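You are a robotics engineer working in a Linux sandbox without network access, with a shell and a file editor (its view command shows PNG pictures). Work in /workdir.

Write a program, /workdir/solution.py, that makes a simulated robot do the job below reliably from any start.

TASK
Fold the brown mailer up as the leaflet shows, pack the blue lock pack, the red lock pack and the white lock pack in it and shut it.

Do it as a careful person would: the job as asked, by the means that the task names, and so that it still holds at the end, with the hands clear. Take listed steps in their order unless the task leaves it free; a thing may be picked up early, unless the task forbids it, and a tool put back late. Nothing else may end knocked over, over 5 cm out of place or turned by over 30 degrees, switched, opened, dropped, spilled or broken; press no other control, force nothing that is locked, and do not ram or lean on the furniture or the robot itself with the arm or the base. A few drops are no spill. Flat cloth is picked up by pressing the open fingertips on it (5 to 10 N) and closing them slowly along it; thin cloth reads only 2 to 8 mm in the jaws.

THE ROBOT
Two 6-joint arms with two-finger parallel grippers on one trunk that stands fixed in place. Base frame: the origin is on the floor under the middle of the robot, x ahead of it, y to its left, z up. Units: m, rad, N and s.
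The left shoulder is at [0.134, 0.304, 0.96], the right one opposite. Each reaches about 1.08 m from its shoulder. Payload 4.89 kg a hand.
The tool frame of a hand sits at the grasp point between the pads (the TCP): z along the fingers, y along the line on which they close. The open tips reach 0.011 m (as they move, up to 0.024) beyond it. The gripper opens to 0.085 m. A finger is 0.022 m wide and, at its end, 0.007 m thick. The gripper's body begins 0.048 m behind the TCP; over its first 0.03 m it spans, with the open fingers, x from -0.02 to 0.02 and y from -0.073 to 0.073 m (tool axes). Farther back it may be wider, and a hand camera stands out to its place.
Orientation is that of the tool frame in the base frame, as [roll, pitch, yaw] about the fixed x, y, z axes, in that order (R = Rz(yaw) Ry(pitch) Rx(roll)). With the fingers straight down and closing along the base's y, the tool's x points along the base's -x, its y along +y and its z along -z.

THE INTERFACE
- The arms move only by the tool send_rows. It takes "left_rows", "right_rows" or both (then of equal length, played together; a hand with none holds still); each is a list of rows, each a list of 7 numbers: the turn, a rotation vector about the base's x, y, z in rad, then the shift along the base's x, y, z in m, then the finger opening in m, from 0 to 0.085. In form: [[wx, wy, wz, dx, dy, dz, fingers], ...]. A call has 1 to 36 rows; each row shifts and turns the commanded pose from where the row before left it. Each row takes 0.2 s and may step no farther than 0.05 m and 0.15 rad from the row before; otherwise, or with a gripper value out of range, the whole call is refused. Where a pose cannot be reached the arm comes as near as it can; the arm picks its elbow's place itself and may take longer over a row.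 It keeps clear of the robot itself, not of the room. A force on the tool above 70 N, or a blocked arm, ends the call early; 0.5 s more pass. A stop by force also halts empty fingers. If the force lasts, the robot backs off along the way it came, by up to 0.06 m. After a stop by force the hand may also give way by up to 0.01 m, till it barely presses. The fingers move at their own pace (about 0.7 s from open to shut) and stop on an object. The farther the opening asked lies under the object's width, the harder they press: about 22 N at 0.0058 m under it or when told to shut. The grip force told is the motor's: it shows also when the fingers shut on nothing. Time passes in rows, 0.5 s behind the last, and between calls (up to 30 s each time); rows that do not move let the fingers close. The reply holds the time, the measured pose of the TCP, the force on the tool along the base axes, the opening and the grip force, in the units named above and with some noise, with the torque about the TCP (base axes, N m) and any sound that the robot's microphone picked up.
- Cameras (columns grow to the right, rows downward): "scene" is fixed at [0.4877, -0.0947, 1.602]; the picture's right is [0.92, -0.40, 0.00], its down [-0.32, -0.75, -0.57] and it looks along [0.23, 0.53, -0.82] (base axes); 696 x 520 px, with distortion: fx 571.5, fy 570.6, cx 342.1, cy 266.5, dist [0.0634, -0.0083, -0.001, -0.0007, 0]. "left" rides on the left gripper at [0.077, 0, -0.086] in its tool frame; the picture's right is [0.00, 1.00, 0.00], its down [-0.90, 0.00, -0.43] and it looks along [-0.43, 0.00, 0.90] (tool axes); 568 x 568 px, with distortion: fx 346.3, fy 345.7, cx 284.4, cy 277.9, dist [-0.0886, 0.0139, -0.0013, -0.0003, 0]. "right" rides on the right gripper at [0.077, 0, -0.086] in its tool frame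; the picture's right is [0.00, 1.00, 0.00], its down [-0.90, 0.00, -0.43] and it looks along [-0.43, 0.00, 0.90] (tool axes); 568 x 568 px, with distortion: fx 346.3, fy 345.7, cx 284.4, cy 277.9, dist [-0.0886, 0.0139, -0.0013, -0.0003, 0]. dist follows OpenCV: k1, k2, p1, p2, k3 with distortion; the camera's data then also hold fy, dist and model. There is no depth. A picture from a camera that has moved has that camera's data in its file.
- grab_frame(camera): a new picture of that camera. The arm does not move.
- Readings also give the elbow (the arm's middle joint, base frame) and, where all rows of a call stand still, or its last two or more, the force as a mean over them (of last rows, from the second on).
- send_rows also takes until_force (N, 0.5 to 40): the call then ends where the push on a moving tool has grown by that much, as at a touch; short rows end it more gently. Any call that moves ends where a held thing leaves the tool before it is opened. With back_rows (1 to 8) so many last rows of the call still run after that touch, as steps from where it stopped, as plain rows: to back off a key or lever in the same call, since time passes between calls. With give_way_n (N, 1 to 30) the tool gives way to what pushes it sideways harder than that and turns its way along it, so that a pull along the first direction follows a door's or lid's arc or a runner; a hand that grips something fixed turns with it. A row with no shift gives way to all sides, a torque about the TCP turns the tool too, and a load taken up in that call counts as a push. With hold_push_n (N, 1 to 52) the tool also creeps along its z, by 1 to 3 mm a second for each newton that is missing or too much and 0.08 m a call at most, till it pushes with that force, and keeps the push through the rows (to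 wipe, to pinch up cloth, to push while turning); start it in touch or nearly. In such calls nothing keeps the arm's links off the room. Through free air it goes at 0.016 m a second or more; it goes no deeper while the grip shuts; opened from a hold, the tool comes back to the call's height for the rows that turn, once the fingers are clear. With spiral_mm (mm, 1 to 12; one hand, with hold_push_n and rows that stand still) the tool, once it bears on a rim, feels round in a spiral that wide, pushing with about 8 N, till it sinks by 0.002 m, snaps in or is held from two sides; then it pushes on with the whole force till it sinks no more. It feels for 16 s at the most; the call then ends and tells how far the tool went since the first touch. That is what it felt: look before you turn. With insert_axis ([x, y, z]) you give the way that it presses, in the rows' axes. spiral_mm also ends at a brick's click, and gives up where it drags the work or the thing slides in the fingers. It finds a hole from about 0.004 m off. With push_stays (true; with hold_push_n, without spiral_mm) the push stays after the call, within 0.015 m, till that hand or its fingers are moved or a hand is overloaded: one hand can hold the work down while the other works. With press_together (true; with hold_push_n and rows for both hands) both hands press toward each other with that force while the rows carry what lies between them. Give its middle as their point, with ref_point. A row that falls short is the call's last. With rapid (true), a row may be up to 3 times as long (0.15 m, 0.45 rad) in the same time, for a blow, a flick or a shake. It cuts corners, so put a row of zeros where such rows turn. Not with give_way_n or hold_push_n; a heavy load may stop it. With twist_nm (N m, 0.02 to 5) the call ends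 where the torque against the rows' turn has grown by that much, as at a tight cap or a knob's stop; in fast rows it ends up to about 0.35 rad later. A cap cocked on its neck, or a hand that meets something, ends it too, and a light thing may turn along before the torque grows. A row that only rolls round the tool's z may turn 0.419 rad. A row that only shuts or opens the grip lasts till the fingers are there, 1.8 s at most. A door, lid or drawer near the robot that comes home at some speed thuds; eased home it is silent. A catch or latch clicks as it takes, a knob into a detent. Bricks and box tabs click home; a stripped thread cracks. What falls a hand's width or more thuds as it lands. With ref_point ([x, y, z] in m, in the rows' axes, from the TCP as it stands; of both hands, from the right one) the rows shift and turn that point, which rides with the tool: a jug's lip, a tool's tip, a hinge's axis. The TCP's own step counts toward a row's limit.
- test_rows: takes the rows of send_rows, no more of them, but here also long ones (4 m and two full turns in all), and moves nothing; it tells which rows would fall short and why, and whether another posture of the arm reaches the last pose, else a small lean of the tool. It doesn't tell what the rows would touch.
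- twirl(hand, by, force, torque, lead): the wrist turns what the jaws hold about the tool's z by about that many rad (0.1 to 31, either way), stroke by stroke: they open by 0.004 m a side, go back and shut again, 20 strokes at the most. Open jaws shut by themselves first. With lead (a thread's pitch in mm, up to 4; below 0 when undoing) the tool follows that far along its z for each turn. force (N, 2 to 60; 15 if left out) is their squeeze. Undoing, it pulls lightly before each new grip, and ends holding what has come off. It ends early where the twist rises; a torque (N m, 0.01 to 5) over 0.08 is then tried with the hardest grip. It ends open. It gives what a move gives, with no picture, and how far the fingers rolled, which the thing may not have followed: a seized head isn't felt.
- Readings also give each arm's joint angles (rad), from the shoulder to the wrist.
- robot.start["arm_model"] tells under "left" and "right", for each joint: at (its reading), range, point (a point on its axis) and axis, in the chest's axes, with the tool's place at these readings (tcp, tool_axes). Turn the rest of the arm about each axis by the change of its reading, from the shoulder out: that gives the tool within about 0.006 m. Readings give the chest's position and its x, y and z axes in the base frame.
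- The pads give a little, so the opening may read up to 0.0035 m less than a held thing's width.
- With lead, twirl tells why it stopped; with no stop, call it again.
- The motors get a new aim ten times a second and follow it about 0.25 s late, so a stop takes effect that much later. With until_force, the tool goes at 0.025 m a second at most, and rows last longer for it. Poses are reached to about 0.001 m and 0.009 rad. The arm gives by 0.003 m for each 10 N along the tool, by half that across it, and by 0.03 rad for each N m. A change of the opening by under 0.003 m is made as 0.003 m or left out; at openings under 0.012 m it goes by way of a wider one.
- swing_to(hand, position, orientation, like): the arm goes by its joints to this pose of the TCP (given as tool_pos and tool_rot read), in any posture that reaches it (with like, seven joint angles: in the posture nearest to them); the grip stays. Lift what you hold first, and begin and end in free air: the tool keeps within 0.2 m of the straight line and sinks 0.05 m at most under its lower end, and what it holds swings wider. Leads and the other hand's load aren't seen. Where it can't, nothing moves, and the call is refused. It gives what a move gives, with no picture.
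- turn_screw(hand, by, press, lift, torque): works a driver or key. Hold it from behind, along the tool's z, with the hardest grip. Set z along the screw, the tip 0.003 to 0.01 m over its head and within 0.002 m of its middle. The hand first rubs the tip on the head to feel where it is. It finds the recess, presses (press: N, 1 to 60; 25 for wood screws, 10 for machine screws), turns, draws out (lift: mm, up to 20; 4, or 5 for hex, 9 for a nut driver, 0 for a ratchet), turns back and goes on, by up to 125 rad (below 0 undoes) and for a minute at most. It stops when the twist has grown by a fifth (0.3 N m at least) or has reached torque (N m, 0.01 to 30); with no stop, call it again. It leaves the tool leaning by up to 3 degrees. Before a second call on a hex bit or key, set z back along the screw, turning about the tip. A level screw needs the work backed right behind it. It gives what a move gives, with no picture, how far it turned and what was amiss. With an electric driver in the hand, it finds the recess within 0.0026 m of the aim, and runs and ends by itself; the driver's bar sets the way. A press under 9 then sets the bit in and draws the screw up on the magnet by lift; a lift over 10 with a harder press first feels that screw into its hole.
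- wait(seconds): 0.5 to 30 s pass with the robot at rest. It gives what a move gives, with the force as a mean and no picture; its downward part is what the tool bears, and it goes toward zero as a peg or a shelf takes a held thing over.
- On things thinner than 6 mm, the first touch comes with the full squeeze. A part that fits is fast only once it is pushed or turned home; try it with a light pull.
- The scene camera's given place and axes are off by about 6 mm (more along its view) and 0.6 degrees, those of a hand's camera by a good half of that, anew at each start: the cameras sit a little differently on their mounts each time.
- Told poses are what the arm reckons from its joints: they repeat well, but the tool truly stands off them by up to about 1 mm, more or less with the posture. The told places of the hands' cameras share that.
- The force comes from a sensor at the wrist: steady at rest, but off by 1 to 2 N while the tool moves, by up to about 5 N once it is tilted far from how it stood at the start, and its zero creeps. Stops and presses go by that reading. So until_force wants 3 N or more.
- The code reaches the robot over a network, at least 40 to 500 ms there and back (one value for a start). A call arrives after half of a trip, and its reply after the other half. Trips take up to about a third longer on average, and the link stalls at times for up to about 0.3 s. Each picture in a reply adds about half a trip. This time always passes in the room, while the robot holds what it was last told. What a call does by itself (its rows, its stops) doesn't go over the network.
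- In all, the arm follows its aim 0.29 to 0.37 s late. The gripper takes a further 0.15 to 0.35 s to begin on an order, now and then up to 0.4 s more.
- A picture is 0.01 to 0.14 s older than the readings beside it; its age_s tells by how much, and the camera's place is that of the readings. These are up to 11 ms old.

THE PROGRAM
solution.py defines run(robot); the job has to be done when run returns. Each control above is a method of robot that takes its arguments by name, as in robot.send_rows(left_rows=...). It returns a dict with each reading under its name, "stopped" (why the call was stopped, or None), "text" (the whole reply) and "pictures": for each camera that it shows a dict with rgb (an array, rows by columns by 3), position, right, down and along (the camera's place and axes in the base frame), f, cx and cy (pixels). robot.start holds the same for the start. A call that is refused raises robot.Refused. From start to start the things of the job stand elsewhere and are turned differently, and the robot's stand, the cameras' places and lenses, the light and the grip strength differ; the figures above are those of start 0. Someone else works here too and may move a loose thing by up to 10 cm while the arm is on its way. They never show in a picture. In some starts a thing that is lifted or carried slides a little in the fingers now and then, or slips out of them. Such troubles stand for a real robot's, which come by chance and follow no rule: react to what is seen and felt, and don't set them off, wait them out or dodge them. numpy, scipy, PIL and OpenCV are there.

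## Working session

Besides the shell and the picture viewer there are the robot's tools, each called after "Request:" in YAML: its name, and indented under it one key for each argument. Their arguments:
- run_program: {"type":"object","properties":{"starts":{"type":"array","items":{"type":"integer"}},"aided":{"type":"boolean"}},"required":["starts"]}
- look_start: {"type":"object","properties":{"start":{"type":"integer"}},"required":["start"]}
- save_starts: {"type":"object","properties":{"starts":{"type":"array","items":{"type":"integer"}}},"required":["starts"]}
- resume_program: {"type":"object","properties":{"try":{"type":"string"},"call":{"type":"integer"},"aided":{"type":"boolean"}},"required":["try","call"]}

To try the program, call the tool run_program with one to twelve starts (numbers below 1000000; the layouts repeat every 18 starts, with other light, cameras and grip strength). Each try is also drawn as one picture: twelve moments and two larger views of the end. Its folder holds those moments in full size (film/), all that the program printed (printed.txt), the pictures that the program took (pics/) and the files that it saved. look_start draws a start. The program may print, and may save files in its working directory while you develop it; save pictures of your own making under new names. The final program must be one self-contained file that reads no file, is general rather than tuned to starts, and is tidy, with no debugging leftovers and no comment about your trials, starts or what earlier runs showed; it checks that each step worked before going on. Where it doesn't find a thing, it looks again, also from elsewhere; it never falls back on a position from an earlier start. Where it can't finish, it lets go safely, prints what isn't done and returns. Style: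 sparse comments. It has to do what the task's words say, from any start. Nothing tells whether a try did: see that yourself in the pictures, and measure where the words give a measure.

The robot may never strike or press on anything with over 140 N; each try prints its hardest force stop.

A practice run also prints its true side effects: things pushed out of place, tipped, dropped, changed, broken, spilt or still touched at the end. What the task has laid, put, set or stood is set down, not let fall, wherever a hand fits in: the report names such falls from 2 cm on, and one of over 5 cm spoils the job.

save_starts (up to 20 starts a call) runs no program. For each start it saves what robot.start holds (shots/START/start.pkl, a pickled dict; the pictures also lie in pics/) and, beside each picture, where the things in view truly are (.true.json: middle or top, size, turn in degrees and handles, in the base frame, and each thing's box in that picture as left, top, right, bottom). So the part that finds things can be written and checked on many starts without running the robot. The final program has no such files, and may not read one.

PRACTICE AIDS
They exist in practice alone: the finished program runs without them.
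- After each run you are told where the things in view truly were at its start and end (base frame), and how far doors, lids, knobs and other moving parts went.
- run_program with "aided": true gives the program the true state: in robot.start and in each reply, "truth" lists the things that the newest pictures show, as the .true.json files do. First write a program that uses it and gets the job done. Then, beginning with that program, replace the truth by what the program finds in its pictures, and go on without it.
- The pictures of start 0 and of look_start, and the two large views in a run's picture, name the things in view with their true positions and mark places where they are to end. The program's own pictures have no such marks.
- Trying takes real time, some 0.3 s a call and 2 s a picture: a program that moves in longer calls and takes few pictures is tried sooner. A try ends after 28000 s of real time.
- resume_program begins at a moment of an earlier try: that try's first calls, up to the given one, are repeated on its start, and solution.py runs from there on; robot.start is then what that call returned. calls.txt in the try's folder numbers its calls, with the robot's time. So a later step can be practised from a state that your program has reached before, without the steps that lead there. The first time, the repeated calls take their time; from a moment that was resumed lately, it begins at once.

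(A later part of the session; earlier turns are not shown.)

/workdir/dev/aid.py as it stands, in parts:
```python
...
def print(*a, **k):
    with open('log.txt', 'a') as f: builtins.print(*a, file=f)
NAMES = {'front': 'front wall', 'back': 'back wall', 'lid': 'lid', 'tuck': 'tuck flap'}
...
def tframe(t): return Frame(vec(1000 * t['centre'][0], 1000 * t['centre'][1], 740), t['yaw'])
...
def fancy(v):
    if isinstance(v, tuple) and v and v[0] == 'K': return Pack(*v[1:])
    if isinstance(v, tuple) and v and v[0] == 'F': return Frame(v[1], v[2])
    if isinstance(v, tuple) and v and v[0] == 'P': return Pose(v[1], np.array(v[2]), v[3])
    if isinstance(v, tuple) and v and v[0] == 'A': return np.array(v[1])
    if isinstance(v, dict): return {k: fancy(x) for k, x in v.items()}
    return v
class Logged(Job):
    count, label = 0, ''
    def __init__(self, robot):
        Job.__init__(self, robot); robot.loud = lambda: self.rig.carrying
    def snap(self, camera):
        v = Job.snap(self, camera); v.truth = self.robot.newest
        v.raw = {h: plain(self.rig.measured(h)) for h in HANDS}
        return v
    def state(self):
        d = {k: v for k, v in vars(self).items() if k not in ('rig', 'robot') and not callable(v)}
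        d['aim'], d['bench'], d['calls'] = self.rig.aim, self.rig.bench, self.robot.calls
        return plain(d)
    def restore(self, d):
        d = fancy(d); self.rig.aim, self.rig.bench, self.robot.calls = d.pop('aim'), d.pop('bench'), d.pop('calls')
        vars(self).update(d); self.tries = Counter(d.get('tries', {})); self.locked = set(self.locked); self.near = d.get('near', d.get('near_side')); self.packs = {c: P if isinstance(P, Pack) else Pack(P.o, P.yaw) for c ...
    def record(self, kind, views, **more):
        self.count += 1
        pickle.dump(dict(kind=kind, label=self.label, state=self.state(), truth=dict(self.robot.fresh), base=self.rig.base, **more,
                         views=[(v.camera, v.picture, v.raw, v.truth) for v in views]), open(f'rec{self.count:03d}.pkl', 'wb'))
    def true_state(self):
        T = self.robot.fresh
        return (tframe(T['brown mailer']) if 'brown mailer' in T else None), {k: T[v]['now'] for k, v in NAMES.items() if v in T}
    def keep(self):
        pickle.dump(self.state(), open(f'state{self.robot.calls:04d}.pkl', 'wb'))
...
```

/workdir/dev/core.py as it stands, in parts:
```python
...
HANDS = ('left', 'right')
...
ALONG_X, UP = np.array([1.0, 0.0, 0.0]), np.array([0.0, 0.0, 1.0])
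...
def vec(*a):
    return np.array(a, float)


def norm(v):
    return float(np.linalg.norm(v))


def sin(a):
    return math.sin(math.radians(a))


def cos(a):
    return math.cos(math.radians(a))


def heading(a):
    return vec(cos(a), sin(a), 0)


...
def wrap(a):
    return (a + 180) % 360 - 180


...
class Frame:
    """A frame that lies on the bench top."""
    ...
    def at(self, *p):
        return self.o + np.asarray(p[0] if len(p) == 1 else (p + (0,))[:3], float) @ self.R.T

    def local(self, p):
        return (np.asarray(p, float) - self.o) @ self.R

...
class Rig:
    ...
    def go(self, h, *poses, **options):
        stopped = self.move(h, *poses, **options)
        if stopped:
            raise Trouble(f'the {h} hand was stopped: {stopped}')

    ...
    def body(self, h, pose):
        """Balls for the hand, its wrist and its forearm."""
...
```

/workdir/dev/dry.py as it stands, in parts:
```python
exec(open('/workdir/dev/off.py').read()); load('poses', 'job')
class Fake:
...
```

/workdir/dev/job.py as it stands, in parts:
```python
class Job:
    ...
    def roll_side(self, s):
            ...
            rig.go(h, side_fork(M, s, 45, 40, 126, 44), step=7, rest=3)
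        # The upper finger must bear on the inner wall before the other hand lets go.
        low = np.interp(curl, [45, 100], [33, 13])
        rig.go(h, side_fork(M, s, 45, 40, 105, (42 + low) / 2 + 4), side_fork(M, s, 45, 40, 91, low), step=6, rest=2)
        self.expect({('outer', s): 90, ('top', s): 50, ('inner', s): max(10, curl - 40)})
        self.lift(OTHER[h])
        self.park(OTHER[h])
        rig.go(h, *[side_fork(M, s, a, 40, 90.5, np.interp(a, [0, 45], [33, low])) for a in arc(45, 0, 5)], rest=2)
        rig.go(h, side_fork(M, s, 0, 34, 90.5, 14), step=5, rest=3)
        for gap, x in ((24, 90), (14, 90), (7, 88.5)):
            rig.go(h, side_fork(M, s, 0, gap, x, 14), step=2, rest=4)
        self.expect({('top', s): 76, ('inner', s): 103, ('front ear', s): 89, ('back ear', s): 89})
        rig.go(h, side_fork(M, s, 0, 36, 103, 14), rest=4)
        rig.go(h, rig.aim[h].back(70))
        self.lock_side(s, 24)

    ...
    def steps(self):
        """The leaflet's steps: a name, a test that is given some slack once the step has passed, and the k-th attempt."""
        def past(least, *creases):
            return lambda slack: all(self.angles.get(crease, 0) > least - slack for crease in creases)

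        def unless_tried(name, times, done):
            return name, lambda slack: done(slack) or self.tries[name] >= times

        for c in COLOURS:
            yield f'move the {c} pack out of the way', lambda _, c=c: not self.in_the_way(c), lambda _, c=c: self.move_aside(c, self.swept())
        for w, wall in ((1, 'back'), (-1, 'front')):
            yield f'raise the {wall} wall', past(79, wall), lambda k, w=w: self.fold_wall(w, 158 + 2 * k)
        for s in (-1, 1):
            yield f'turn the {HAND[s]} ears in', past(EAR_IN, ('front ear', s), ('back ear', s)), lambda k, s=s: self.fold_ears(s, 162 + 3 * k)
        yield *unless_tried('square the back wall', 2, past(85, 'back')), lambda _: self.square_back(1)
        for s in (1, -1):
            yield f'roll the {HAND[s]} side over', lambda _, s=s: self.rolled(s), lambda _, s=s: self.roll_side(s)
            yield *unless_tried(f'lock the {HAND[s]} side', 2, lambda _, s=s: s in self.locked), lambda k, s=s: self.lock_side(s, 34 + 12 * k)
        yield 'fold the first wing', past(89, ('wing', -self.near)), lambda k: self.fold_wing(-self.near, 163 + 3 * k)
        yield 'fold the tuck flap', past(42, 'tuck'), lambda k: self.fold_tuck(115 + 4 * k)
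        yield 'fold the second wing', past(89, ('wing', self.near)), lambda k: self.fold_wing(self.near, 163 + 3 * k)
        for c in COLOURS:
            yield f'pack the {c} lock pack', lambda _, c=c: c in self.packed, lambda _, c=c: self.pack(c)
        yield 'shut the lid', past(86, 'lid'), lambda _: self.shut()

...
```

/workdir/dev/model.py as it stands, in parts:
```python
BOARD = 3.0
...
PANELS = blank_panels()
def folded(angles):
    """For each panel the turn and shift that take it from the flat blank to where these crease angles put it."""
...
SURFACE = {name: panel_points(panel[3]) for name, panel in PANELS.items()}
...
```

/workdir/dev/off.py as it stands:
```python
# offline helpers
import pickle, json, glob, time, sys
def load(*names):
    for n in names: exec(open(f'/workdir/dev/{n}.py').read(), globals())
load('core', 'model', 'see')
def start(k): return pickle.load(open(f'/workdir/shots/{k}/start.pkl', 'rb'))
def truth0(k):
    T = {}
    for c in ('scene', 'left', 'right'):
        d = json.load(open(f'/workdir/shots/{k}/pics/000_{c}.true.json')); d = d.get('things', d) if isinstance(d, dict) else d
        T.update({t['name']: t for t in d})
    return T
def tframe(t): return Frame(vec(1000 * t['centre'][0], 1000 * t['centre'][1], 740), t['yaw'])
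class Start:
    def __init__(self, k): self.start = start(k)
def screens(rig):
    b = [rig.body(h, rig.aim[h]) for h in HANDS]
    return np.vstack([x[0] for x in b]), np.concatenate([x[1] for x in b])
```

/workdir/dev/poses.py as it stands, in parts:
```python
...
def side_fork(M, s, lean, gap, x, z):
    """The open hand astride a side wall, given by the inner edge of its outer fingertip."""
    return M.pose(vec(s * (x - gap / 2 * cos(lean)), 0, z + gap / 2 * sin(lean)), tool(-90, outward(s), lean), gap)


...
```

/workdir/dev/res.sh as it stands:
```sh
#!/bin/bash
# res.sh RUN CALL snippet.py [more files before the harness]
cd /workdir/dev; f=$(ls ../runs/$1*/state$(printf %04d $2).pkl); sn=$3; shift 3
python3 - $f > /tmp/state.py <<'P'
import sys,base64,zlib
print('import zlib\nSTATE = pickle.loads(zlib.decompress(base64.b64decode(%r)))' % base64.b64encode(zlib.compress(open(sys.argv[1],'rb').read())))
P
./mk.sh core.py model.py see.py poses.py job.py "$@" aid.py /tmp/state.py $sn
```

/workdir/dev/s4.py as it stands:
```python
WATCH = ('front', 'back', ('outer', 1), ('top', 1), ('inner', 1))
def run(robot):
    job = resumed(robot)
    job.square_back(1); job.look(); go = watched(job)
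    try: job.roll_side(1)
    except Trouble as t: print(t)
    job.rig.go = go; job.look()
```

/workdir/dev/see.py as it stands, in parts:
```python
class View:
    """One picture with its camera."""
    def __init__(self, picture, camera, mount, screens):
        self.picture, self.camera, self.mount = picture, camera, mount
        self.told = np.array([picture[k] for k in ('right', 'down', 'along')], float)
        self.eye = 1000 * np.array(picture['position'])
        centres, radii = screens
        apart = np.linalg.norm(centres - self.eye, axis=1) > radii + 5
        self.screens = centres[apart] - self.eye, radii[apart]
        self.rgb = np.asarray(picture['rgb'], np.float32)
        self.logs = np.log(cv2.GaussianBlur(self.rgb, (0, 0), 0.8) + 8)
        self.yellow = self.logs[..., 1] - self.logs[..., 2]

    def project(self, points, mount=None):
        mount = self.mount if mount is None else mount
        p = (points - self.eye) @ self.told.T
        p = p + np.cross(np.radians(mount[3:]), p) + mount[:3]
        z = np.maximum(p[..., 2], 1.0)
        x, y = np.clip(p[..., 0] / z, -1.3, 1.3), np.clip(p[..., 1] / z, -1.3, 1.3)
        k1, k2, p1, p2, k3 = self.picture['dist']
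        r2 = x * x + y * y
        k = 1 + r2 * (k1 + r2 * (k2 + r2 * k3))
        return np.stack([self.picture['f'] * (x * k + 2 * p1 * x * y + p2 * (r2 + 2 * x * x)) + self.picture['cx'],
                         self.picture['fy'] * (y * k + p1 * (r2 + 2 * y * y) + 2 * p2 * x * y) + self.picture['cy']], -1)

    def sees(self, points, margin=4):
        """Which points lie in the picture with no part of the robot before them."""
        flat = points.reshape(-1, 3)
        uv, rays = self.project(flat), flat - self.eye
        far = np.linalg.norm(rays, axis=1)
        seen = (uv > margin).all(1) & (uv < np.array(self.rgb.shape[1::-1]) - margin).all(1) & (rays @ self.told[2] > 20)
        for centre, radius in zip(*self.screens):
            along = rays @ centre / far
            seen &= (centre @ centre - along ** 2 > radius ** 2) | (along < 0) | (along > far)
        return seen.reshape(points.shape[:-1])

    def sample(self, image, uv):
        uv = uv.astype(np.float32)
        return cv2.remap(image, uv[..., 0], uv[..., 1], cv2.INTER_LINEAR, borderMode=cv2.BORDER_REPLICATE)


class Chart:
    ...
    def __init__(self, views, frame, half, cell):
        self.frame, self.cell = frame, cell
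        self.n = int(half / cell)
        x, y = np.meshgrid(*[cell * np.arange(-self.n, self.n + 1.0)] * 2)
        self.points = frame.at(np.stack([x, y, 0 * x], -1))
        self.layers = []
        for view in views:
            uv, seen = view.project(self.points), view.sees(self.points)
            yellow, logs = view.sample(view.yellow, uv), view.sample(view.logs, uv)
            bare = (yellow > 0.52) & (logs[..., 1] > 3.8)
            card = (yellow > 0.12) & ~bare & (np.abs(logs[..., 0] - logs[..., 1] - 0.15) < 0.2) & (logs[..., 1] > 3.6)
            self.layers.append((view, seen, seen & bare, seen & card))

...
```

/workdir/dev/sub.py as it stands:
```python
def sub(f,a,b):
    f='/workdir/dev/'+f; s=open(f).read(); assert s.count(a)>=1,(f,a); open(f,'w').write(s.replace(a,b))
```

Request:
resume_program:
  try: "038_start39"
  call: 250
  aided: true

```text
start 39: the program ran to its end; ended at 673 s after 86 calls; force stops 0; side effects: none; picture: runs/045_start39/film.png
truly, at the start (base frame, m): brown mailer middle [0.685, 0.381, 0.741], turned -106.0 degrees; blue lock pack middle [0.686, 0.636, 0.751], turned 92.0 degrees; brown mailer inside top [0.689, 0.38, 0.743], turned -106.0 degrees; red lock pack middle [0.858, 0.132, 0.751], turned 82.0 degrees; white lock pack middle [0.734, 0.122, 0.751], turned -166.0 degrees; black rotor middle [0.667, -0.035, 0.749], turned -78.0 degrees; brown mailer front wall middle [0.618, 0.4, 0.741], turned to 0.0 degrees (shut 90.0, open 0.0); brown mailer left front ear middle [0.647, 0.5, 0.741], turned to -0.0 degrees (shut 90.0, open 0.0); brown mailer right front ear middle [0.591, 0.299, 0.741], turned to -0.0 degrees (shut 90.0, open 0.0); white baffle ring middle [0.677, -0.17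, 0.746], turned -90.0 degrees; brown mailer left outer wall middle [0.715, 0.489, 0.741], turned to -0.0 degrees (shut 90.0, open 0.0); round metal liner middle [0.797, -0.045, 0.748], turned -90.0 degrees; brown mailer right outer wall middle [0.655, 0.273, 0.741], turned to -0.0 degrees (shut 90.0, open 0.0); brown mailer left wall top middle [0.722, 0.514, 0.741], turned to 0.0 degrees (shut 90.0, open 0.0); brown mailer right wall top middle [0.647, 0.247, 0.741], turned to 0.0 degrees (shut 90.0, open 0.0); brown mailer left inner wall middle [0.729, 0.54, 0.741], turned to 0.0 degrees (shut 90.0, open 0.0)
truly, at the end (base frame, m): brown mailer middle [0.587, 0.348, 0.741], turned -90.0 degrees; blue lock pack middle [0.675, 0.725, 0.751], turned 90.0 degrees; brown mailer inside top [0.591, 0.348, 0.743], turned -90.0 degrees; red lock pack middle [0.858, 0.132, 0.751], turned 82.0 degrees; white lock pack middle [0.734, 0.122, 0.751], turned -166.0 degrees; brown mailer tuck flap middle [0.667, 0.348, 0.893], turned to -1.3 degrees (shut 90.0, open 0.0); brown mailer right lid wing middle [0.647, 0.255, 0.832], turned to 1.5 degrees (shut 90.0, open 0.0); brown mailer left lid wing middle [0.647, 0.442, 0.832], turned to 0.0 degrees (shut 90.0, open 0.0); brown mailer lid middle [0.647, 0.348, 0.832], turned to -16.1 degrees (shut 90.0, open 0.0); brown mailer right wall top middle [0.587, 0.263, 0.79], turned to 70.1 degrees (shut 90.0, open 0.0); brown mailer right inner wall middle [0.587, 0.267, 0.768], turned to 107.9 degrees (shut 90.0, open 0.0); brown mailer right outer wall middle [0.587, 0.26, 0.765], turned to 89.7 degrees (shut 90.0, open 0.0); brown mailer right front ear middle [0.56, 0.263, 0.764], turned to 89.4 degrees (shut 90.0, open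 0.0); brown mailer left front ear middle [0.56, 0.432, 0.764], turned to 92.1 degrees (shut 90.0, open 0.0); brown mailer right back ear middle [0.614, 0.263, 0.764], turned to 89.4 degrees (shut 90.0, open 0.0); brown mailer left back ear middle [0.614, 0.432, 0.764], turned to 92.2 degrees (shut 90.0, open 0.0)
truly, parts that move: brown mailer front wall turns from 90 (shut) to 0 (open) degrees: 0 at the start, 0 to 89.5 on the way, 89.5 at the end; brown mailer left front ear turns from 90 (shut) to 0 (open) degrees: -0 at the start, -0 to 92.2 on the way, 92.1 at the end; brown mailer right front ear turns from 90 (shut) to 0 (open) degrees: -0 at the start, -0 to 97.9 on the way, 89.4 at the end; brown mailer left outer wall turns from 90 (shut) to 0 (open) degrees: -0 at the start, -0 to 0.2 on the way, 0.2 at the end; brown mailer right outer wall turns from 90 (shut) to 0 (open) degrees: -0 at the start, -0 to 90.5 on the way, 89.7 at the end; brown mailer left wall top turns from 90 (shut) to 0 (open) degrees: 0 at the start, 0 to 0 on the way, -0 at the end; brown mailer right wall top turns from 90 (shut) to 0 (open) degrees: 0 at the start, 0 to 71.4 on the way, 70.1 at the end; brown mailer left inner wall turns from 90 (shut) to 0 (open) degrees: 0 at the start, 0 to 0 on the way, 0 at the end
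```

```bash
cd /workdir/runs; d=$(ls -d 04*_start39 | tail -1); echo $d; cut -c1-170 $d/log.txt
```

```text
045_start39
[271 t=603 r24] roll_side 1: B[31. 12.] 0 off(0,0,0) tilt=0 li=-16 Ro=52 Rt=48 Ri=62
  l1 fr=86 ba=90 Rt=48 M [0. 0.] 0 F [ 0.3  0.3 -0.2] err [-0.2  0.2  0.4] gap 35.6
  l1 fr=86 ba=90 Rt=48 M [0. 0.] 0 F [ 0.5 -4.2 20.8] err [-0.1  0.2  8.6] gap 37.2
  l1 fr=86 ba=90 Rt=48 M [0. 0.] 0 F [ 0.6 -5.2 26.1] err [-0.1  0.3 10.9] gap 37.9
  r1 fr=86 ba=90 Ro=52 Rt=48 Ri=62 M [0. 0.] 0 F [-0.5 -1.1  0.7] err [-0.4 -1.6  0.2] gap 40.5
  r2 fr=86 ba=90 Ro=74 Rt=53 Ri=69 M [0. 0.] 0 F [1.5 0.  3.3] err [ 0.4 -0.8  1.5] gap 41.2
  r9 fr=87 ba=90 Ro=78 Rt=49 Ri=76 M [-3.  1.] 0 F [-0.2 -0.3  1.4] err [ 0.2 -0.   0.5] gap 40.5
  r9 fr=90 ba=89 Ro=81 Rt=50 Ri=81 M [-5.  1.] 0 F [ 0.3 -0.  -0.2] err [ 0.3 -0.2 -0.2] gap 40.7
  r1 fr=90 ba=89 Ro=87 Rt=64 Ri=86 M [-2.  1.] 0 F [-0.8 -0.4  1.1] err [0.1 0.1 0.4] gap 32.8
  r1 fr=90 ba=89 Ro=88 Rt=67 Ri=92 M [0. 1.] 0 F [-0.9  0.1 -0.2] err [ 0.2 -0.2  0.2] gap 23.9
  r1 fr=90 ba=89 Ro=89 Rt=71 Ri=101 M [1. 1.] 0 F [-0.9 -0.  -0. ] err [ 0.2 -0.2 -0.3] gap 14.4
  r1 fr=90 ba=89 Ro=90 Rt=70 Ri=110 M [1. 1.] 0 F [-1.2 -0.1  0.1] err [ 0.8 -0.3 -0.1] gap 9.2
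  r1 fr=90 ba=89 Ro=90 Rt=70 Ri=108 M [2. 1.] 0 F [-0.8 -0.1  0.2] err [0.1 0.  0. ] gap 0.0
  r1 fr=90 ba=89 Ro=90 Rt=70 Ri=108 M [2. 1.] 0 F [ 2.1 -3.3 19.7] err [-0.7 -0.2 11.2] gap 0.0
  r1 fr=90 ba=89 Ro=90 Rt=70 Ri=108 M [2. 1.] 0 F [ 2.8 -4.1 23.6] err [-0.9 -0.2 13.2] gap 0.0
[336 t=672 r27] roll_side 1: B[33. 13.] 0 off(2,1,0) tilt=0 Ro=90 Rt=70 Ri=108
```

```bash
cd /workdir/dev
python3 - <<'E'
from sub import sub
sub('job.py','''        rig.go(h, side_fork(M, s, 0, 34, 90.5, 14), step=5, rest=3)
        for gap, x in ((24, 90), (14, 90), (7, 88.5)):
            rig.go(h, side_fork(M, s, 0, gap, x, 14), step=2, rest=4)
''','''        # Sliding down as it closes, the inner finger draws the tab into its slot.
        for gap, x, z in ((34, 90.5, 26), (26, 90, 21), (19, 90, 17), (13, 90, 13), (7, 88.5, 13), (7, 88.5, 5)):
            rig.go(h, side_fork(M, s, 0, gap, x, z), step=1.5, rest=3)
''')
E
./res.sh 038_start39 250 s4.py
```

```text
(no output)
```

Request:
resume_program:
  try: "038_start39"
  call: 250
  aided: true

```text
start 39: the program ran to its end; ended at 680 s after 92 calls; force stops 0; side effects: none; picture: runs/046_start39/film.png
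truly, at the start (base frame, m): brown mailer middle [0.685, 0.381, 0.741], turned -106.0 degrees; blue lock pack middle [0.686, 0.636, 0.751], turned 92.0 degrees; brown mailer inside top [0.689, 0.38, 0.743], turned -106.0 degrees; red lock pack middle [0.858, 0.132, 0.751], turned 82.0 degrees; white lock pack middle [0.734, 0.122, 0.751], turned -166.0 degrees; black rotor middle [0.667, -0.035, 0.749], turned -78.0 degrees; brown mailer front wall middle [0.618, 0.4, 0.741], turned to 0.0 degrees (shut 90.0, open 0.0); brown mailer left front ear middle [0.647, 0.5, 0.741], turned to -0.0 degrees (shut 90.0, open 0.0); brown mailer right front ear middle [0.591, 0.299, 0.741], turned to -0.0 degrees (shut 90.0, open 0.0); white baffle ring middle [0.677, -0.17, 0.746], turned -90.0 degrees; brown mailer left outer wall middle [0.715, 0.489, 0.741], turned to -0.0 degrees (shut 90.0, open 0.0); round metal liner middle [0.797, -0.045, 0.748], turned -90.0 degrees; brown mailer right outer wall middle [0.655, 0.273, 0.741], turned to -0.0 degrees (shut 90.0, open 0.0); brown mailer left wall top middle [0.722, 0.514, 0.741], turned to 0.0 degrees (shut 90.0, open 0.0); brown mailer right wall top middle [0.647, 0.247, 0.741], turned to 0.0 degrees (shut 90.0, open 0.0); brown mailer left inner wall middle [0.729, 0.54, 0.741], turned to 0.0 degrees (shut 90.0, open 0.0)
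truly, at the end (base frame, m): brown mailer middle [0.587, 0.348, 0.741], turned -90.0 degrees; blue lock pack middle [0.675, 0.725, 0.751], turned 90.0 degrees; brown mailer inside top [0.591, 0.348, 0.743], turned -90.0 degrees; red lock pack middle [0.858, 0.132, 0.751], turned 82.0 degrees; white lock pack middle [0.734, 0.122, 0.751], turned -166.0 degrees; brown mailer tuck flap middle [0.667, 0.348, 0.893], turned to -1.3 degrees (shut 90.0, open 0.0); brown mailer right lid wing middle [0.647, 0.254, 0.832], turned to 1.5 degrees (shut 90.0, open 0.0); brown mailer left lid wing middle [0.647, 0.441, 0.832], turned to 0.0 degrees (shut 90.0, open 0.0); brown mailer lid middle [0.647, 0.348, 0.831], turned to -16.1 degrees (shut 90.0, open 0.0); brown mailer right wall top middle [0.587, 0.263, 0.788], turned to 94.1 degrees (shut 90.0, open 0.0); brown mailer right inner wall middle [0.587, 0.266, 0.765], turned to 85.0 degrees (shut 90.0, open 0.0); brown mailer right outer wall middle [0.587, 0.259, 0.765], turned to 89.4 degrees (shut 90.0, open 0.0); brown mailer right front ear middle [0.56, 0.263, 0.764], turned to 89.3 degrees (shut 90.0, open 0.0); brown mailer left front ear middle [0.559, 0.432, 0.764], turned to 92.1 degrees (shut 90.0, open 0.0); brown mailer right back ear middle [0.614, 0.263, 0.764], turned to 89.3 degrees (shut 90.0, open 0.0); brown mailer left back ear middle [0.614, 0.432, 0.764], turned to 92.2 degrees (shut 90.0, open 0.0)
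truly, parts that move: brown mailer front wall turns from 90 (shut) to 0 (open) degrees: 0 at the start, 0 to 89.5 on the way, 89.5 at the end; brown mailer left front ear turns from 90 (shut) to 0 (open) degrees: -0 at the start, -0 to 92.2 on the way, 92.1 at the end; brown mailer right front ear turns from 90 (shut) to 0 (open) degrees: -0 at the start, -0 to 96.9 on the way, 89.3 at the end; brown mailer left outer wall turns from 90 (shut) to 0 (open) degrees: -0 at the start, -0 to 0.2 on the way, 0.2 at the end; brown mailer right outer wall turns from 90 (shut) to 0 (open) degrees: -0 at the start, -0 to 90.5 on the way, 89.4 at the end; brown mailer left wall top turns from 90 (shut) to 0 (open) degrees: 0 at the start, 0 to 0 on the way, -0 at the end; brown mailer right wall top turns from 90 (shut) to 0 (open) degrees: 0 at the start, 0 to 94.1 on the way, 94.1 at the end; brown mailer left inner wall turns from 90 (shut) to 0 (open) degrees: 0 at the start, 0 to 0 on the way, 0 at the end
```

```bash
cd /workdir/runs; d=$(ls -d 04*_start39 | tail -1); echo $d; tail -n +7 $d/log.txt | cut -c1-170
```

```text
046_start39
  r9 fr=87 ba=90 Ro=77 Rt=49 Ri=75 M [-3.  0.] 0 F [-0.2  0.5  1.4] err [ 0.3 -0.7  0.6] gap 40.5
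  r9 fr=90 ba=89 Ro=81 Rt=50 Ri=81 M [-5.  0.] 0 F [ 0.1  0.2 -0.4] err [ 0.3 -0.2 -0.2] gap 40.7
  r1 fr=90 ba=89 Ro=85 Rt=58 Ri=84 M [-4.  0.] 0 F [-1.4  0.2  1.2] err [ 0.  -0.3 -0.1] gap 34.4
  r1 fr=90 ba=89 Ro=87 Rt=64 Ri=88 M [-1.  1.] 0 F [-1.4 -0.   1. ] err [-0.6  0.2  0. ] gap 26.7
  r1 fr=90 ba=89 Ro=88 Rt=70 Ri=94 M [0. 1.] 0 F [-1.  -0.4  0.3] err [-0.3  0.2  0. ] gap 19.6
  r1 fr=90 ba=89 Ro=89 Rt=71 Ri=104 M [0. 1.] 0 F [-2.2  0.3  2.7] err [-0.1 -0.3  0.9] gap 12.5
  r1 fr=90 ba=89 Ro=90 Rt=70 Ri=110 M [1. 1.] 0 F [-1.8 -0.1  2.4] err [0.4 0.4 0.7] gap 9.2
  r1 fr=90 ba=89 Ro=90 Rt=76 Ri=104 M [1. 1.] 0 F [-0.4 -0.4  8.5] err [0.3 0.6 3.5] gap 9.2
  r1 fr=90 ba=89 Ro=90 Rt=76 Ri=103 M [2. 1.] 0 F [-0.8  0.4  0.2] err [-0.3 -0.   0. ] gap 0.0
   [328]  heard: click
  r1 fr=90 ba=89 Ro=90 Rt=94 Ri=85 M [2. 1.] 0 F [-1.1 -2.1 16.6] err [-1.6 -0.3  9. ] gap 0.0
  r1 fr=90 ba=89 Ro=90 Rt=94 Ri=85 M [2. 1.] 0 F [ 0.4 -3.3 23.1] err [-1.7 -0.3 12.9] gap 0.0
[342 t=680 r27] roll_side 1: B[33. 13.] 0 off(2,1,0) tilt=0 Ro=89 Rt=94 Ri=85
```

```bash
cd /workdir/dev
python3 - <<'E'
from sub import sub
sub('job.py',"(13, 90, 13), (7, 88.5, 13), (7, 88.5, 5))","(13, 90, 15), (7, 88.5, 15), (7, 88.5, 3))")
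sub('job.py',"past(85, 'back')","past(78, 'back')")
E
cat > recs.py <<'E'
# recorded looks
exec(open('/workdir/dev/off.py').read()); load('poses', 'job')
_src = open('/workdir/dev/aid.py').read(); _p = print; exec(_src[:_src.index('class Logged')]); print = _p
class FakeRig(Rig):
    def __init__(self, base): self.base = base
def rec_views(r, mounts=None):
    rig, out = FakeRig(r['base']), []
    for cam, pic, raw, truth in r['views']:
        b = [rig.body(h, fancy(raw[h])) for h in HANDS]
        v = View(pic, cam, (mounts or {}).get(cam, np.zeros(6)), (np.vstack([x[0] for x in b]), np.concatenate([x[1] for x in b]))); v.truth = truth; v.hands = {h: fancy(raw[h]) for h in HANDS}; out.append(v)
    return out
def recs(run): return sorted(glob.glob(f'/workdir/runs/{run}/rec*.pkl'))
def rec(f): return pickle.load(open(f, 'rb'))
def rec_truth(r):
    T = {}
    for v in r['views']: T.update(v[3])
    return (tframe(T['brown mailer']) if 'brown mailer' in T else None), {k: T[v]['now'] for k, v in NAMES.items() if v in T}, T
E
python3 - <<'E'
exec(open('/workdir/dev/recs.py').read())
ims=[]
for f in recs('038_start47'):
    r=rec(f)
    if r['kind']=='follow': print(f[-7:-4],r['label'],end='; ')
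for n in (13,16,23,37,49,51):
    r=rec(f'/workdir/runs/038_start47/rec{n:03d}.pkl')
    for v in rec_views(r)[:2]:
        M=fancy(r['state']['M']); c=v.project(M.at(0,45,25)).astype(int); x,y=np.clip(c-170,0,228)
        ims.append(v.picture['rgb'][y:y+340,x:x+340,::-1])
cv2.imwrite('/tmp/a.png',cv2.resize(np.vstack([np.hstack(ims[i:i+4]) for i in (0,4,8)]),None,fx=1.15,fy=1.15,interpolation=cv2.INTER_CUBIC))
print(r['views'][0][3]['brown mailer'], r['views'][0][3].get('lid'))
E
```

```text
005 move_aside blue; 007 move_aside red; 009 drag; 011 drag; 013 fold_wall 1 158; 015 fold_wall -1 158; 016 carry; 018 fold_ears -1 162; 019 carry; 021 fold_ears 1 162; 023 roll_side 1; 025 lock_side 1 24; 026 carry; 028 roll_side -1; 030 lock_side -1 24; 031 carry; 033 fold_wing -1 163; 035 fold_tuck 115; 037 fold_wing 1 163; 041 pack blue; 045 pack red; 049 pack white; 051 shut; {'name': 'brown mailer', 'centre': [0.716, -0.211, 0.741], 'size': [0.176, 0.093, 0.003], 'yaw': -119.0, 'tilt': 0, 'foot_top_z': [0.74, 0.743]} {'name': 'brown mailer lid', 'centre': [0.717, -0.211, 0.786], 'moves': 'turns', 'axis': [-0.49, -0.87, 0.0], 'pivot': [0.756, -0.233, 0.788], 'now': 91.5, 'shut_open': [90.0, 0.0]}
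```

View /tmp/a.png

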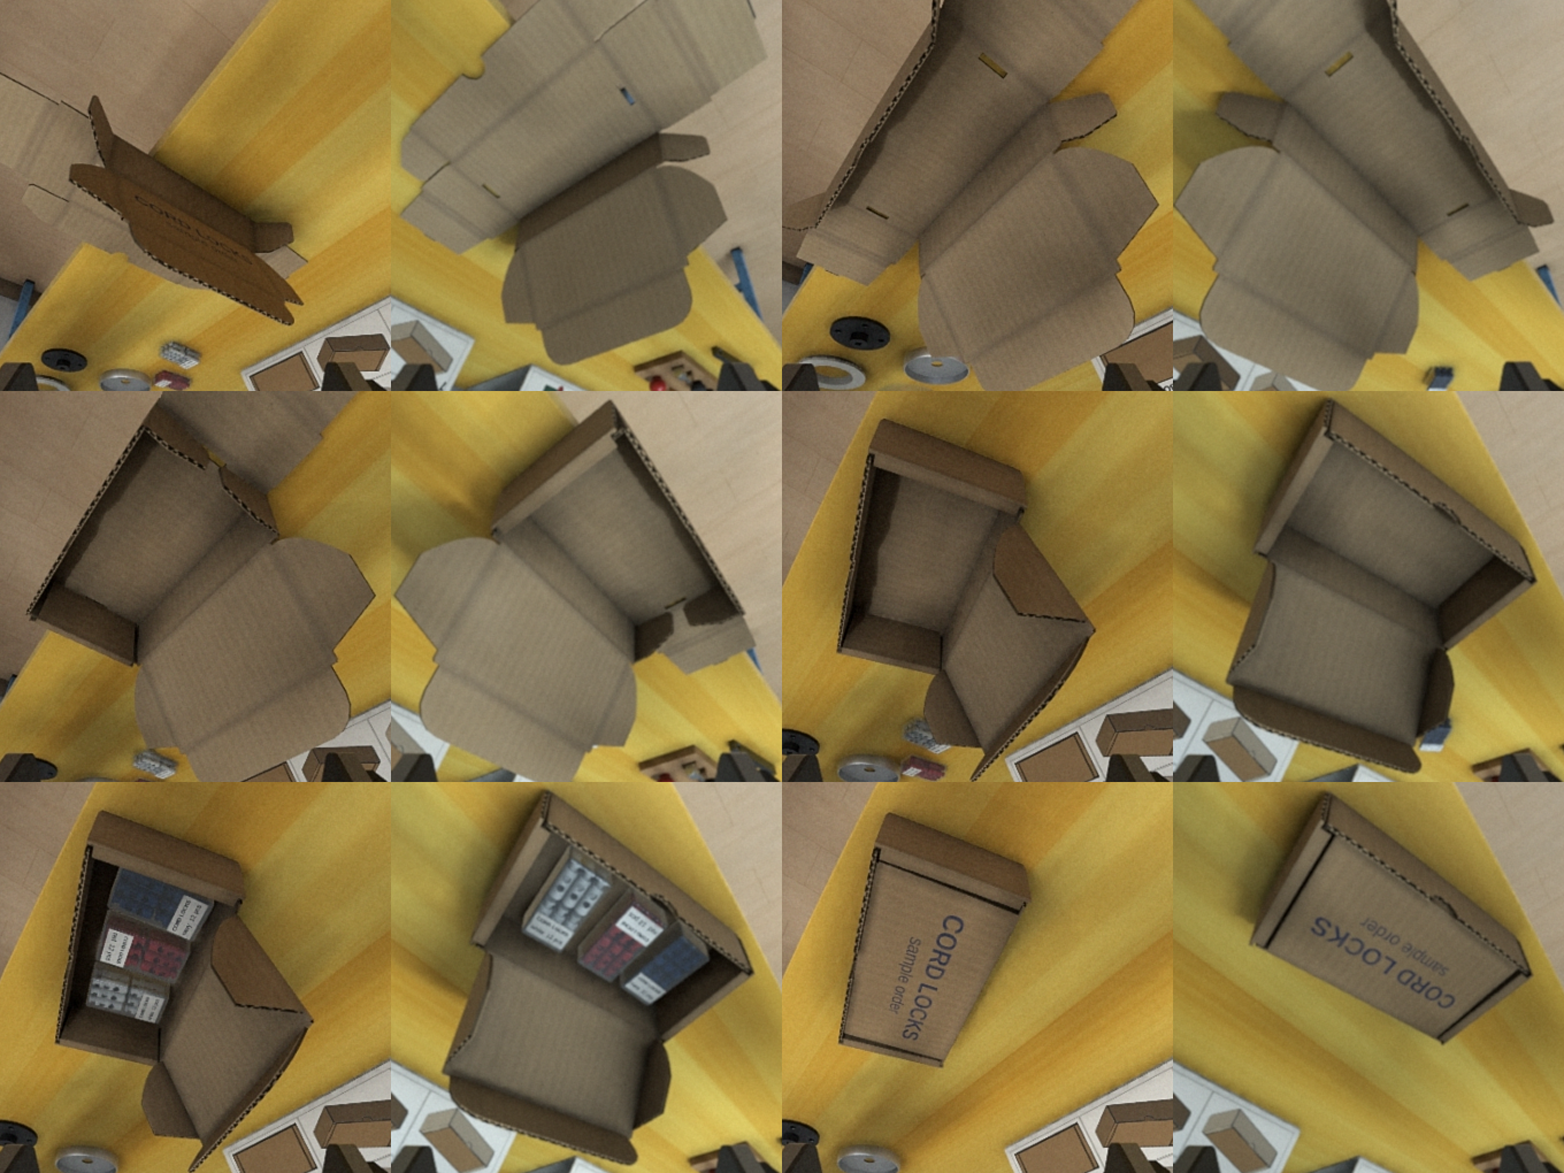

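```bash
cd /workdir/dev; cat > fit.py <<'E'


NAMES_OF = list(PANELS)
CREASES = NAMES_OF[1:]


def blank_map():
    """The flat blank on a grid of half millimetres: the number of the panel there, else -1."""
    grid = np.full((960, 960), -1, np.int16)
    for i, (_, _, _, outline) in enumerate(PANELS.values()):
        cv2.fillPoly(grid, [np.round(2 * np.array(outline) + 480).astype(np.int32)], i)
    return grid


BLANK = blank_map()


def panel_at(p):
    cell = np.clip(2 * p[..., :2] + 480.5, 0, 959).astype(int)
    return BLANK[cell[..., 1], cell[..., 0]]


def lineage(name):
    return [] if name is None else [name] + lineage(PANELS[name][0])


def blank_edges(spacing=5):
    """Points on the cuts and creases of the flat blank: place, outward way, panel and, at a crease, the panel beyond it."""
    rows = []
    for i, (name, (parent, _, _, outline)) in enumerate(PANELS.items()):
        corners = np.array([(x, y, BOARD / 2) for x, y in outline])
        for a, b in zip(corners, np.roll(corners, -1, 0)):
            out = np.cross(b - a, UP) / norm(b - a)
            out *= np.sign(out @ (a - corners.mean(0))) if name != 'front' else np.sign(cv2.contourArea(np.float32(outline), True))
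            n = round(norm(b - a) / spacing)
            for p in a + np.outer((np.arange(n) + 0.5) / max(n, 1), b - a):
                j = panel_at(p + 1.2 * out)
                if j < 0 or NAMES_OF[j] != parent:
                    rows.append((p, out, i, j if j >= 0 and PANELS[NAMES_OF[j]][0] == name else -1))
    return [np.array(column) for column in zip(*rows)]


EDGE, EDGE_OUT, EDGE_PANEL, EDGE_CHILD = blank_edges()
FACES = [p[np.all([panel_at(p + 4 * heading(a)) == i for a in (0, 90, 180, 270)], 0)] for i, p in enumerate(SURFACE.values())]
FACE, FACE_PANEL = np.vstack(FACES), np.repeat(np.arange(len(FACES)), [len(p) for p in FACES])
MOVED_BY = {crease: np.array([crease in lineage(name) for name in PANELS]) for crease in CREASES}


def dot(a, b):
    return np.einsum('...i,...i', a, b)


def unit(v):
    return v / np.maximum(np.linalg.norm(v, axis=-1, keepdims=True), 1e-9)


class Shape:
    """The mailer in one pose with its creases at given angles."""

    def __init__(self, M, angles):
        self.M, self.angles = M, angles
        R, t = map(np.array, zip(*folded(angles).values()))
        self.R, self.t = M.R @ R, M.at(t)

    def place(self, points, panels):
        return dot(self.R[panels], points[:, None]) + self.t[panels]

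    def hidden(self, eye, points, *own):
        """Which points lie behind a panel other than their own."""
        start = dot(self.R.transpose(0, 2, 1), (eye - self.t)[:, None])[:, None]
        way = (points - eye) @ self.R
        share = (BOARD / 2 - start[..., 2]) / np.where(np.abs(way[..., 2]) < 1e-6, 1e-6, way[..., 2])
        number = np.arange(len(self.R))[:, None]
        hit = (share > 0) & (share < 0.993) & (panel_at(start + share[..., None] * way) == number)
        return np.all([hit] + [number != panels for panels in own], 0).any(0)

    def outline(self, view):
        """The edges that a view should show: their places, their pixels and the way across them, their panels, and which are cuts."""
        points, R, child = self.place(EDGE, EDGE_PANEL), self.R[EDGE_PANEL], self.R[EDGE_CHILD]
        out, onward, normal = dot(R, EDGE_OUT[:, None]), dot(child, EDGE_OUT[:, None]), R[..., 2]
        ray, along, cut = unit(points - view.eye), np.cross(normal, out), EDGE_CHILD < 0
        across = unit(np.cross(along, ray))
        across *= np.where(dot(across, out) < 0, -1, 1)[:, None]
        corner = unit(normal + child[..., 2])
        crease = np.where(dot(across, onward)[:, None] < 0, across, -1.2 * corner * np.sign(dot(corner, ray))[:, None])
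        shown = (cut | (dot(out, onward) < 0.8)) & (np.abs(dot(along, ray)) < 0.95) & ~self.hidden(view.eye, points, EDGE_PANEL, EDGE_CHILD)
        points = points + BOARD / 2 * np.where(cut[:, None], normal * np.sign(dot(across, normal))[:, None], crease)
        uv, ahead, beside = view.project(np.stack([points, points + along, points + across]))
        way = unit((ahead - uv) @ np.array([[0, 1], [-1, 0]]))
        way *= np.sign(dot(way, beside - uv))[:, None]
        shown &= view.clear(uv)
        return points[shown], uv[shown], way[shown], EDGE_PANEL[shown], cut[shown]

    def score(self, views):
        """Evidence for this shape: edges where it has them, and no bare bench where it has card."""
        total = 0.0
        for view in views:
            _, uv, way, _, cut = self.outline(view)
            if len(uv):
                total += np.clip(np.log(view.contrast(uv, way, vec(-1.5, 0, 1.5)).max(1)), -0.7, 1.0) @ np.where(cut, 1.0, 0.4)
            uv = view.project(self.place(FACE, FACE_PANEL))
            total -= 2.5 * np.count_nonzero(view.clear(uv) & (view.sample(view.yellow, uv[None])[0] > 0.6))
        return total

    def swing(self, crease, points, panels):
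        """How the points move for each degree of a crease."""
        i, (_, hinge, out, _) = NAMES_OF.index(crease), PANELS[crease]
        axis, pivot = self.R[i] @ vec(out[1], -out[0], 0), self.R[i] @ vec(*hinge, BOARD / 2) + self.t[i]
        return np.radians(np.cross(axis, points - pivot)) * MOVED_BY[crease][panels, None]


def settle(shape, views, free, radii, calibrate=False):
    """Draws the shape's outline on to the nearest edges in the views; in calibrating, also the bench height and the mounts."""
    first, cameras = shape, sorted({view.camera for view in views}) if calibrate else []
    mounts = [next(view.mount for view in views if view.camera == camera) for camera in cameras]
    stiff = np.concatenate([[1e-3, 1e-3, 1e-3, 1e-3 if calibrate else 1e6], [0.01] * len(free)] + [[1, 1, 1, 80, 80, 80]] * len(cameras))
    for radius in radii:
        rows, misses, weights = [], [], []
        for view in views:
            points, uv, way, panels, cut = shape.outline(view)
            if not len(uv):
                continue
            steps = np.linspace(-radius, radius, 2 * min(radius, 8) + 5 + 2 * max(0, radius - 8) // 2)
            profile = np.log(view.contrast(uv, way, steps, raw=True))
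            peak = (profile[:, 1:-1] >= profile[:, :-2]) & (profile[:, 1:-1] > profile[:, 2:])
            best = np.argmax(profile[:, 1:-1] - 1.2 * (steps[1:-1] / radius) ** 2 - 9 * ~peak, 1)
            a, b, c = (profile[np.arange(len(uv)), best + k] for k in (0, 1, 2))
            misses.append(steps[best + 1] + np.clip((c - a) / np.maximum(4 * b - 2 * a - 2 * c, 1e-6), -0.5, 0.5) * (steps[1] - steps[0]))
            weights.append(np.clip(np.exp(b) / 0.25, 0, 1) * peak.any(1) * (b > np.log(0.04)) * np.where(cut, 1.0, 0.4))
            moves = [ALONG_X, heading(90), np.radians(np.cross(UP, points - shape.M.o)), UP] + [shape.swing(crease, points, panels) for crease in free]
            shifted = [view.project(points + move) for move in moves]
            shifted += [view.project(points, view.mount + step) if camera == view.camera else uv for camera in cameras for step in np.eye(6)]
            rows.append(dot(np.array(shifted) - uv, way).T)
        if not rows:
            return shape, 0.0
        J, miss, weight = np.vstack(rows), np.concatenate(misses), np.concatenate(weights)
        drift = np.concatenate([np.zeros(4), [shape.angles.get(c, 0) - first.angles.get(c, 0) for c in free]] + mounts)
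        change = np.zeros(J.shape[1])
        for scale in (radius / 2, radius / 3, radius / 4, radius / 4):
            w = weight / (1 + ((miss - J @ change) / max(scale, 0.7)) ** 2)
            change = np.linalg.solve(J.T * w @ J + np.diag(stiff), J.T * w @ miss - stiff * drift)
        for i, mount in enumerate(mounts):
            mount += change[4 + len(free) + 6 * i:][:6]
        angles = {**shape.angles, **{crease: shape.angles.get(crease, 0) + d for crease, d in zip(free, change[4:])}}
        shape = Shape(Frame(shape.M.o + change[[0, 1, 3]], shape.M.yaw + change[2]), angles)
    return shape, float(np.mean((np.abs(miss - J @ change) < 1.5) & (weight > 0)))
E
python3 - <<'E'
from sub import sub
sub('see.py','''        self.yellow = self.logs[..., 1] - self.logs[..., 2]
''','''        self.yellow = self.logs[..., 1] - self.logs[..., 2]
        channels = np.dstack([self.logs.mean(2), 3 * self.yellow, 3 * (self.logs[..., 0] - self.logs[..., 1])])
        channels[..., 1:] = cv2.GaussianBlur(channels[..., 1:], (0, 0), 0.8)
        dx, dy = (cv2.Sobel(channels, -1, *order, scale=1 / 8) for order in ((1, 0), (0, 1)))
        self.tensor = cv2.GaussianBlur(np.dstack([dot(dx, dx), dot(dx, dy), dot(dy, dy)]), (0, 0), 0.8)
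        self.busy = 0.02 + 0.6 * cv2.GaussianBlur(np.sqrt(self.tensor[..., 0] + self.tensor[..., 2]), (0, 0), 7)
        self.free = np.zeros(self.yellow.shape, np.uint8)
        self.free[4:-4, 4:-4] = 1
        for centre, radius in zip(*self.screens):
            ring = unit(np.cross(centre, [self.told[0] * cos(a) + self.told[1] * sin(a) for a in range(0, 360, 30)]))
            if centre @ self.told[2] > 10:
                cv2.fillConvexPoly(self.free, cv2.convexHull(self.project(self.eye + centre + 1.05 * radius * ring).astype(np.int32)), 0)
''')
s=open('see.py').read()
a=s.index('    def sees('); b=s.index('    def sample(')
s=s[:a]+'''    def clear(self, uv):
        """Which pixels lie in the picture and show no part of the robot."""
        at = np.clip(uv, 0, np.array(self.free.shape[::-1]) - 1).astype(int)
        return self.free[at[..., 1], at[..., 0]] > 0

    def contrast(self, uv, way, steps, raw=False):
        """How strongly the picture changes along a way, at steps from each pixel; unless raw, against the clutter around it."""
        xx, xy, yy = np.moveaxis(self.sample(self.tensor, uv[:, None] + steps[:, None] * way[:, None]), -1, 0)
        x, y = way[:, :1], way[:, 1:]
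        return np.sqrt(np.maximum(xx * x * x + 2 * xy * x * y + yy * y * y, 1e-6)) / (1 if raw else self.sample(self.busy, uv[:, None]))

'''+s[b:]
s=s.replace("uv, seen = view.project(self.points), view.sees(self.points)","uv = view.project(self.points)\n            seen = view.clear(uv)")
open('see.py','w').write(s)
sub('fit.py','''def dot(a, b):
    return np.einsum('...i,...i', a, b)


def unit(v):
    return v / np.maximum(np.linalg.norm(v, axis=-1, keepdims=True), 1e-9)


''','')
sub('core.py','''def sin(a):''','''def dot(a, b):
    return np.einsum('...i,...i', a, b)


def unit(v):
    return v / np.maximum(np.linalg.norm(v, axis=-1, keepdims=True), 1e-9)


def sin(a):''')
sub('off.py',"load('core', 'model', 'see')","load('core', 'model', 'see', 'fit')")
sub('res.sh',"see.py poses.py","see.py fit.py poses.py")
E
cat >> recs.py <<'E'
def draw(view, shape, half=190, zoom=2):
    c = view.project(shape.M.at(0, 45, 25)).astype(int); x, y = np.clip(c - half, 0, np.array(view.rgb.shape[1::-1]) - 2 * half)
    im = cv2.resize(view.picture['rgb'][y:y + 2 * half, x:x + 2 * half, ::-1], None, fx=zoom, fy=zoom, interpolation=cv2.INTER_CUBIC)
    im = (255 * (im / 255.) ** .75).astype(np.uint8); f = cv2.resize(view.free[y:y + 2 * half, x:x + 2 * half], im.shape[1::-1]); im[f == 0] //= 2
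    _, uv, way, _, cut = shape.outline(view)
    for p, k in zip((uv - (x, y) + .5) * zoom - .5, cut): cv2.circle(im, tuple(np.round(p * 16).astype(int)), 20, (0, 0, 255) if k else (255, 255, 0), -1, cv2.LINE_AA, 4)
    return im
RUNS = [d.split('/')[-1] for d in sorted(glob.glob('/workdir/runs/03[568]_*'))]
def calibrated(run):
    r = rec(f'/workdir/runs/{run}/rec002.pkl'); mounts = {c: np.zeros(6) for c in ('left', 'right', 'scene')}
    V = rec_views(r, mounts); M = rec_truth(r)[0]
    S, q = settle(Shape(M, {}), V, [], (14, 8, 5, 3, 2, 2), True)
    return S, q, mounts, M, V
E
python3 - <<'E'
exec(open('/workdir/dev/recs.py').read())
np.set_printoptions(precision=2, suppress=True, linewidth=200)
print(len(EDGE), len(FACE)); out={}
for run in RUNS:
    t=time.time(); S,q,m,M,V=calibrated(run); out[run]=(m,S.M.o[2])
    print(run, M.local(S.M.o), round(wrap(S.M.yaw-M.yaw),1), round(q,2), m['left'], m['right'], round(time.time()-t,1))
pickle.dump(out,open('/workdir/dev/mounts.pkl','wb'))
cv2.imwrite('/tmp/a.png',np.hstack([draw(V[1],S,200),draw(V[7],S,200)]))
E
```

```text
650 449
035_start1 [ 0.52  0.52 -0.35] -0.2 0.91 [-0.01 -1.42  6.56  0.41 -0.26 -0.06] [ 1.9   0.19  1.45  0.23 -0.01  0.13] 0.5
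035_start11 [-0.31  0.4   0.23] -0.4 0.89 [-2.75  5.6   0.7  -0.17 -0.14  0.06] [ 5.02 -1.12  0.75  0.23  0.05  0.05] 0.9
035_start4 [-1.08 -0.12 -0.33] -0.4 0.88 [-4.28  0.36  2.89  0.1  -0.42  0.02] [-0.97 -0.03  3.01  0.11 -0.1   0.11] 0.4
035_start6 [0.21 0.59 1.67] -0.5 0.92 [ 1.38  0.92  1.79  0.16  0.09 -0.19] [ 1.96  2.47 -6.22 -0.01  0.04  0.15] 0.6
036_start20 [-0.31 -0.59  0.54] 0.1 0.92 [ 3.08  1.24 -1.64 -0.05 -0.12  0.15] [ 1.32  2.95  0.49  0.06  0.23 -0.13] 0.4
036_start21 [0.37 0.18 0.8 ] 0.4 0.91 [-0.35  2.62 -1.45  0.01 -0.15 -0.09] [-1.36  0.56  3.79  0.31 -0.16  0.01] 0.4
036_start22 [0.65 0.59 0.32] -0.1 0.92 [-0.71  0.11 -7.13  0.27  0.01 -0.19] [ 2.41 -0.22  3.17 -0.01  0.12  0.19] 0.7
036_start25 [-0.1  -0.21  0.15] -0.3 0.91 [-3.23  0.21 -2.81  0.11 -0.29  0.  ] [ 1.67  2.9   2.55 -0.06 -0.18 -0.17] 0.4
036_start28 [ 0.35 -0.11  0.94] 0.4 0.9 [-3.54  2.71 -6.34  0.13 -0.34 -0.37] [ 1.13 -0.72 -1.2   0.17 -0.29  0.21] 0.4
036_start29 [0.56 0.9  0.16] -0.7 0.88 [ 0.79  2.03 -3.65 -0.02  0.26  0.03] [ 2.68  0.45 -1.18  0.06 -0.12 -0.06] 0.4
036_start30 [ 0.04 -0.53  0.73] 0.5 0.92 [-2.48 -2.42 -1.16  0.28 -0.09 -0.04] [ 2.96 -1.96 -4.09  0.37 -0.14  0.12] 0.4
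036_start31 [-0.11 -1.24  0.76] -0.1 0.91 [ 0.44 -0.03  0.    0.42  0.06 -0.1 ] [ 0.56  2.11 -6.59  0.25 -0.14  0.25] 0.4
036_start32 [-0.61 -0.35  1.03] 0.4 0.91 [ 1.17  3.85 -2.77 -0.32  0.1   0.1 ] [-0.55 -0.99 -7.7   0.21 -0.11 -0.1 ] 0.4
036_start34 [0.5  0.45 0.79] -0.3 0.92 [-3.29  4.17 -7.12 -0.01 -0.06  0.11] [ 0.8   1.88 -7.82  0.17  0.12 -0.03] 0.4
038_start38 [ 0.01 -0.29  0.8 ] -0.2 0.92 [ 0.95  1.13 -5.14 -0.01  0.09  0.2 ] [ 1.85  0.91 -3.98  0.47  0.13  0.19] 0.7
038_start39 [ 0.5  -0.23  0.72] 0.4 0.9 [-0.42  1.55 -1.9   0.02 -0.15  0.03] [ 0.53 -0.9  -0.17 -0.04 -0.09 -0.18] 0.8
038_start40 [ 0.26 -0.53 -0.08] -0.3 0.9 [-1.61  1.31  0.94 -0.21 -0.03 -0.16] [ 2.84  1.96 -4.26  0.14  0.02  0.1 ] 0.8
038_start41 [ 0.87 -0.93  0.27] 0.3 0.9 [-2.17  2.81  4.07 -0.01 -0.47  0.24] [ 0.2  -0.67 -5.29  0.28  0.15 -0.27] 0.4
038_start43 [-0.38 -0.94  0.41] -0.3 0.92 [-0.02  4.58 -1.06 -0.02 -0.05 -0.09] [0.17 3.36 3.94 0.08 0.1  0.4 ] 0.4
038_start47 [ 0.63 -0.18 -0.36] -0.2 0.9 [-2.91  0.65 -3.79 -0.14 -0.37 -0.11] [-1.97 -0.03 -2.19  0.03 -0.41 -0.05] 0.3
038_start50 [-0.12  0.38 -0.07] 0.2 0.92 [-1.99  0.99 -6.8   0.07 -0.18 -0.08] [ 2.47  1.24  5.3  -0.05  0.09  0.13] 0.4
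038_start52 [-1.08 -0.28 -0.41] -0.3 0.91 [-1.49  3.42 -2.67 -0.13 -0.07  0.03] [-0.94  3.74 -2.12  0.14  0.02 -0.07] 0.4
```

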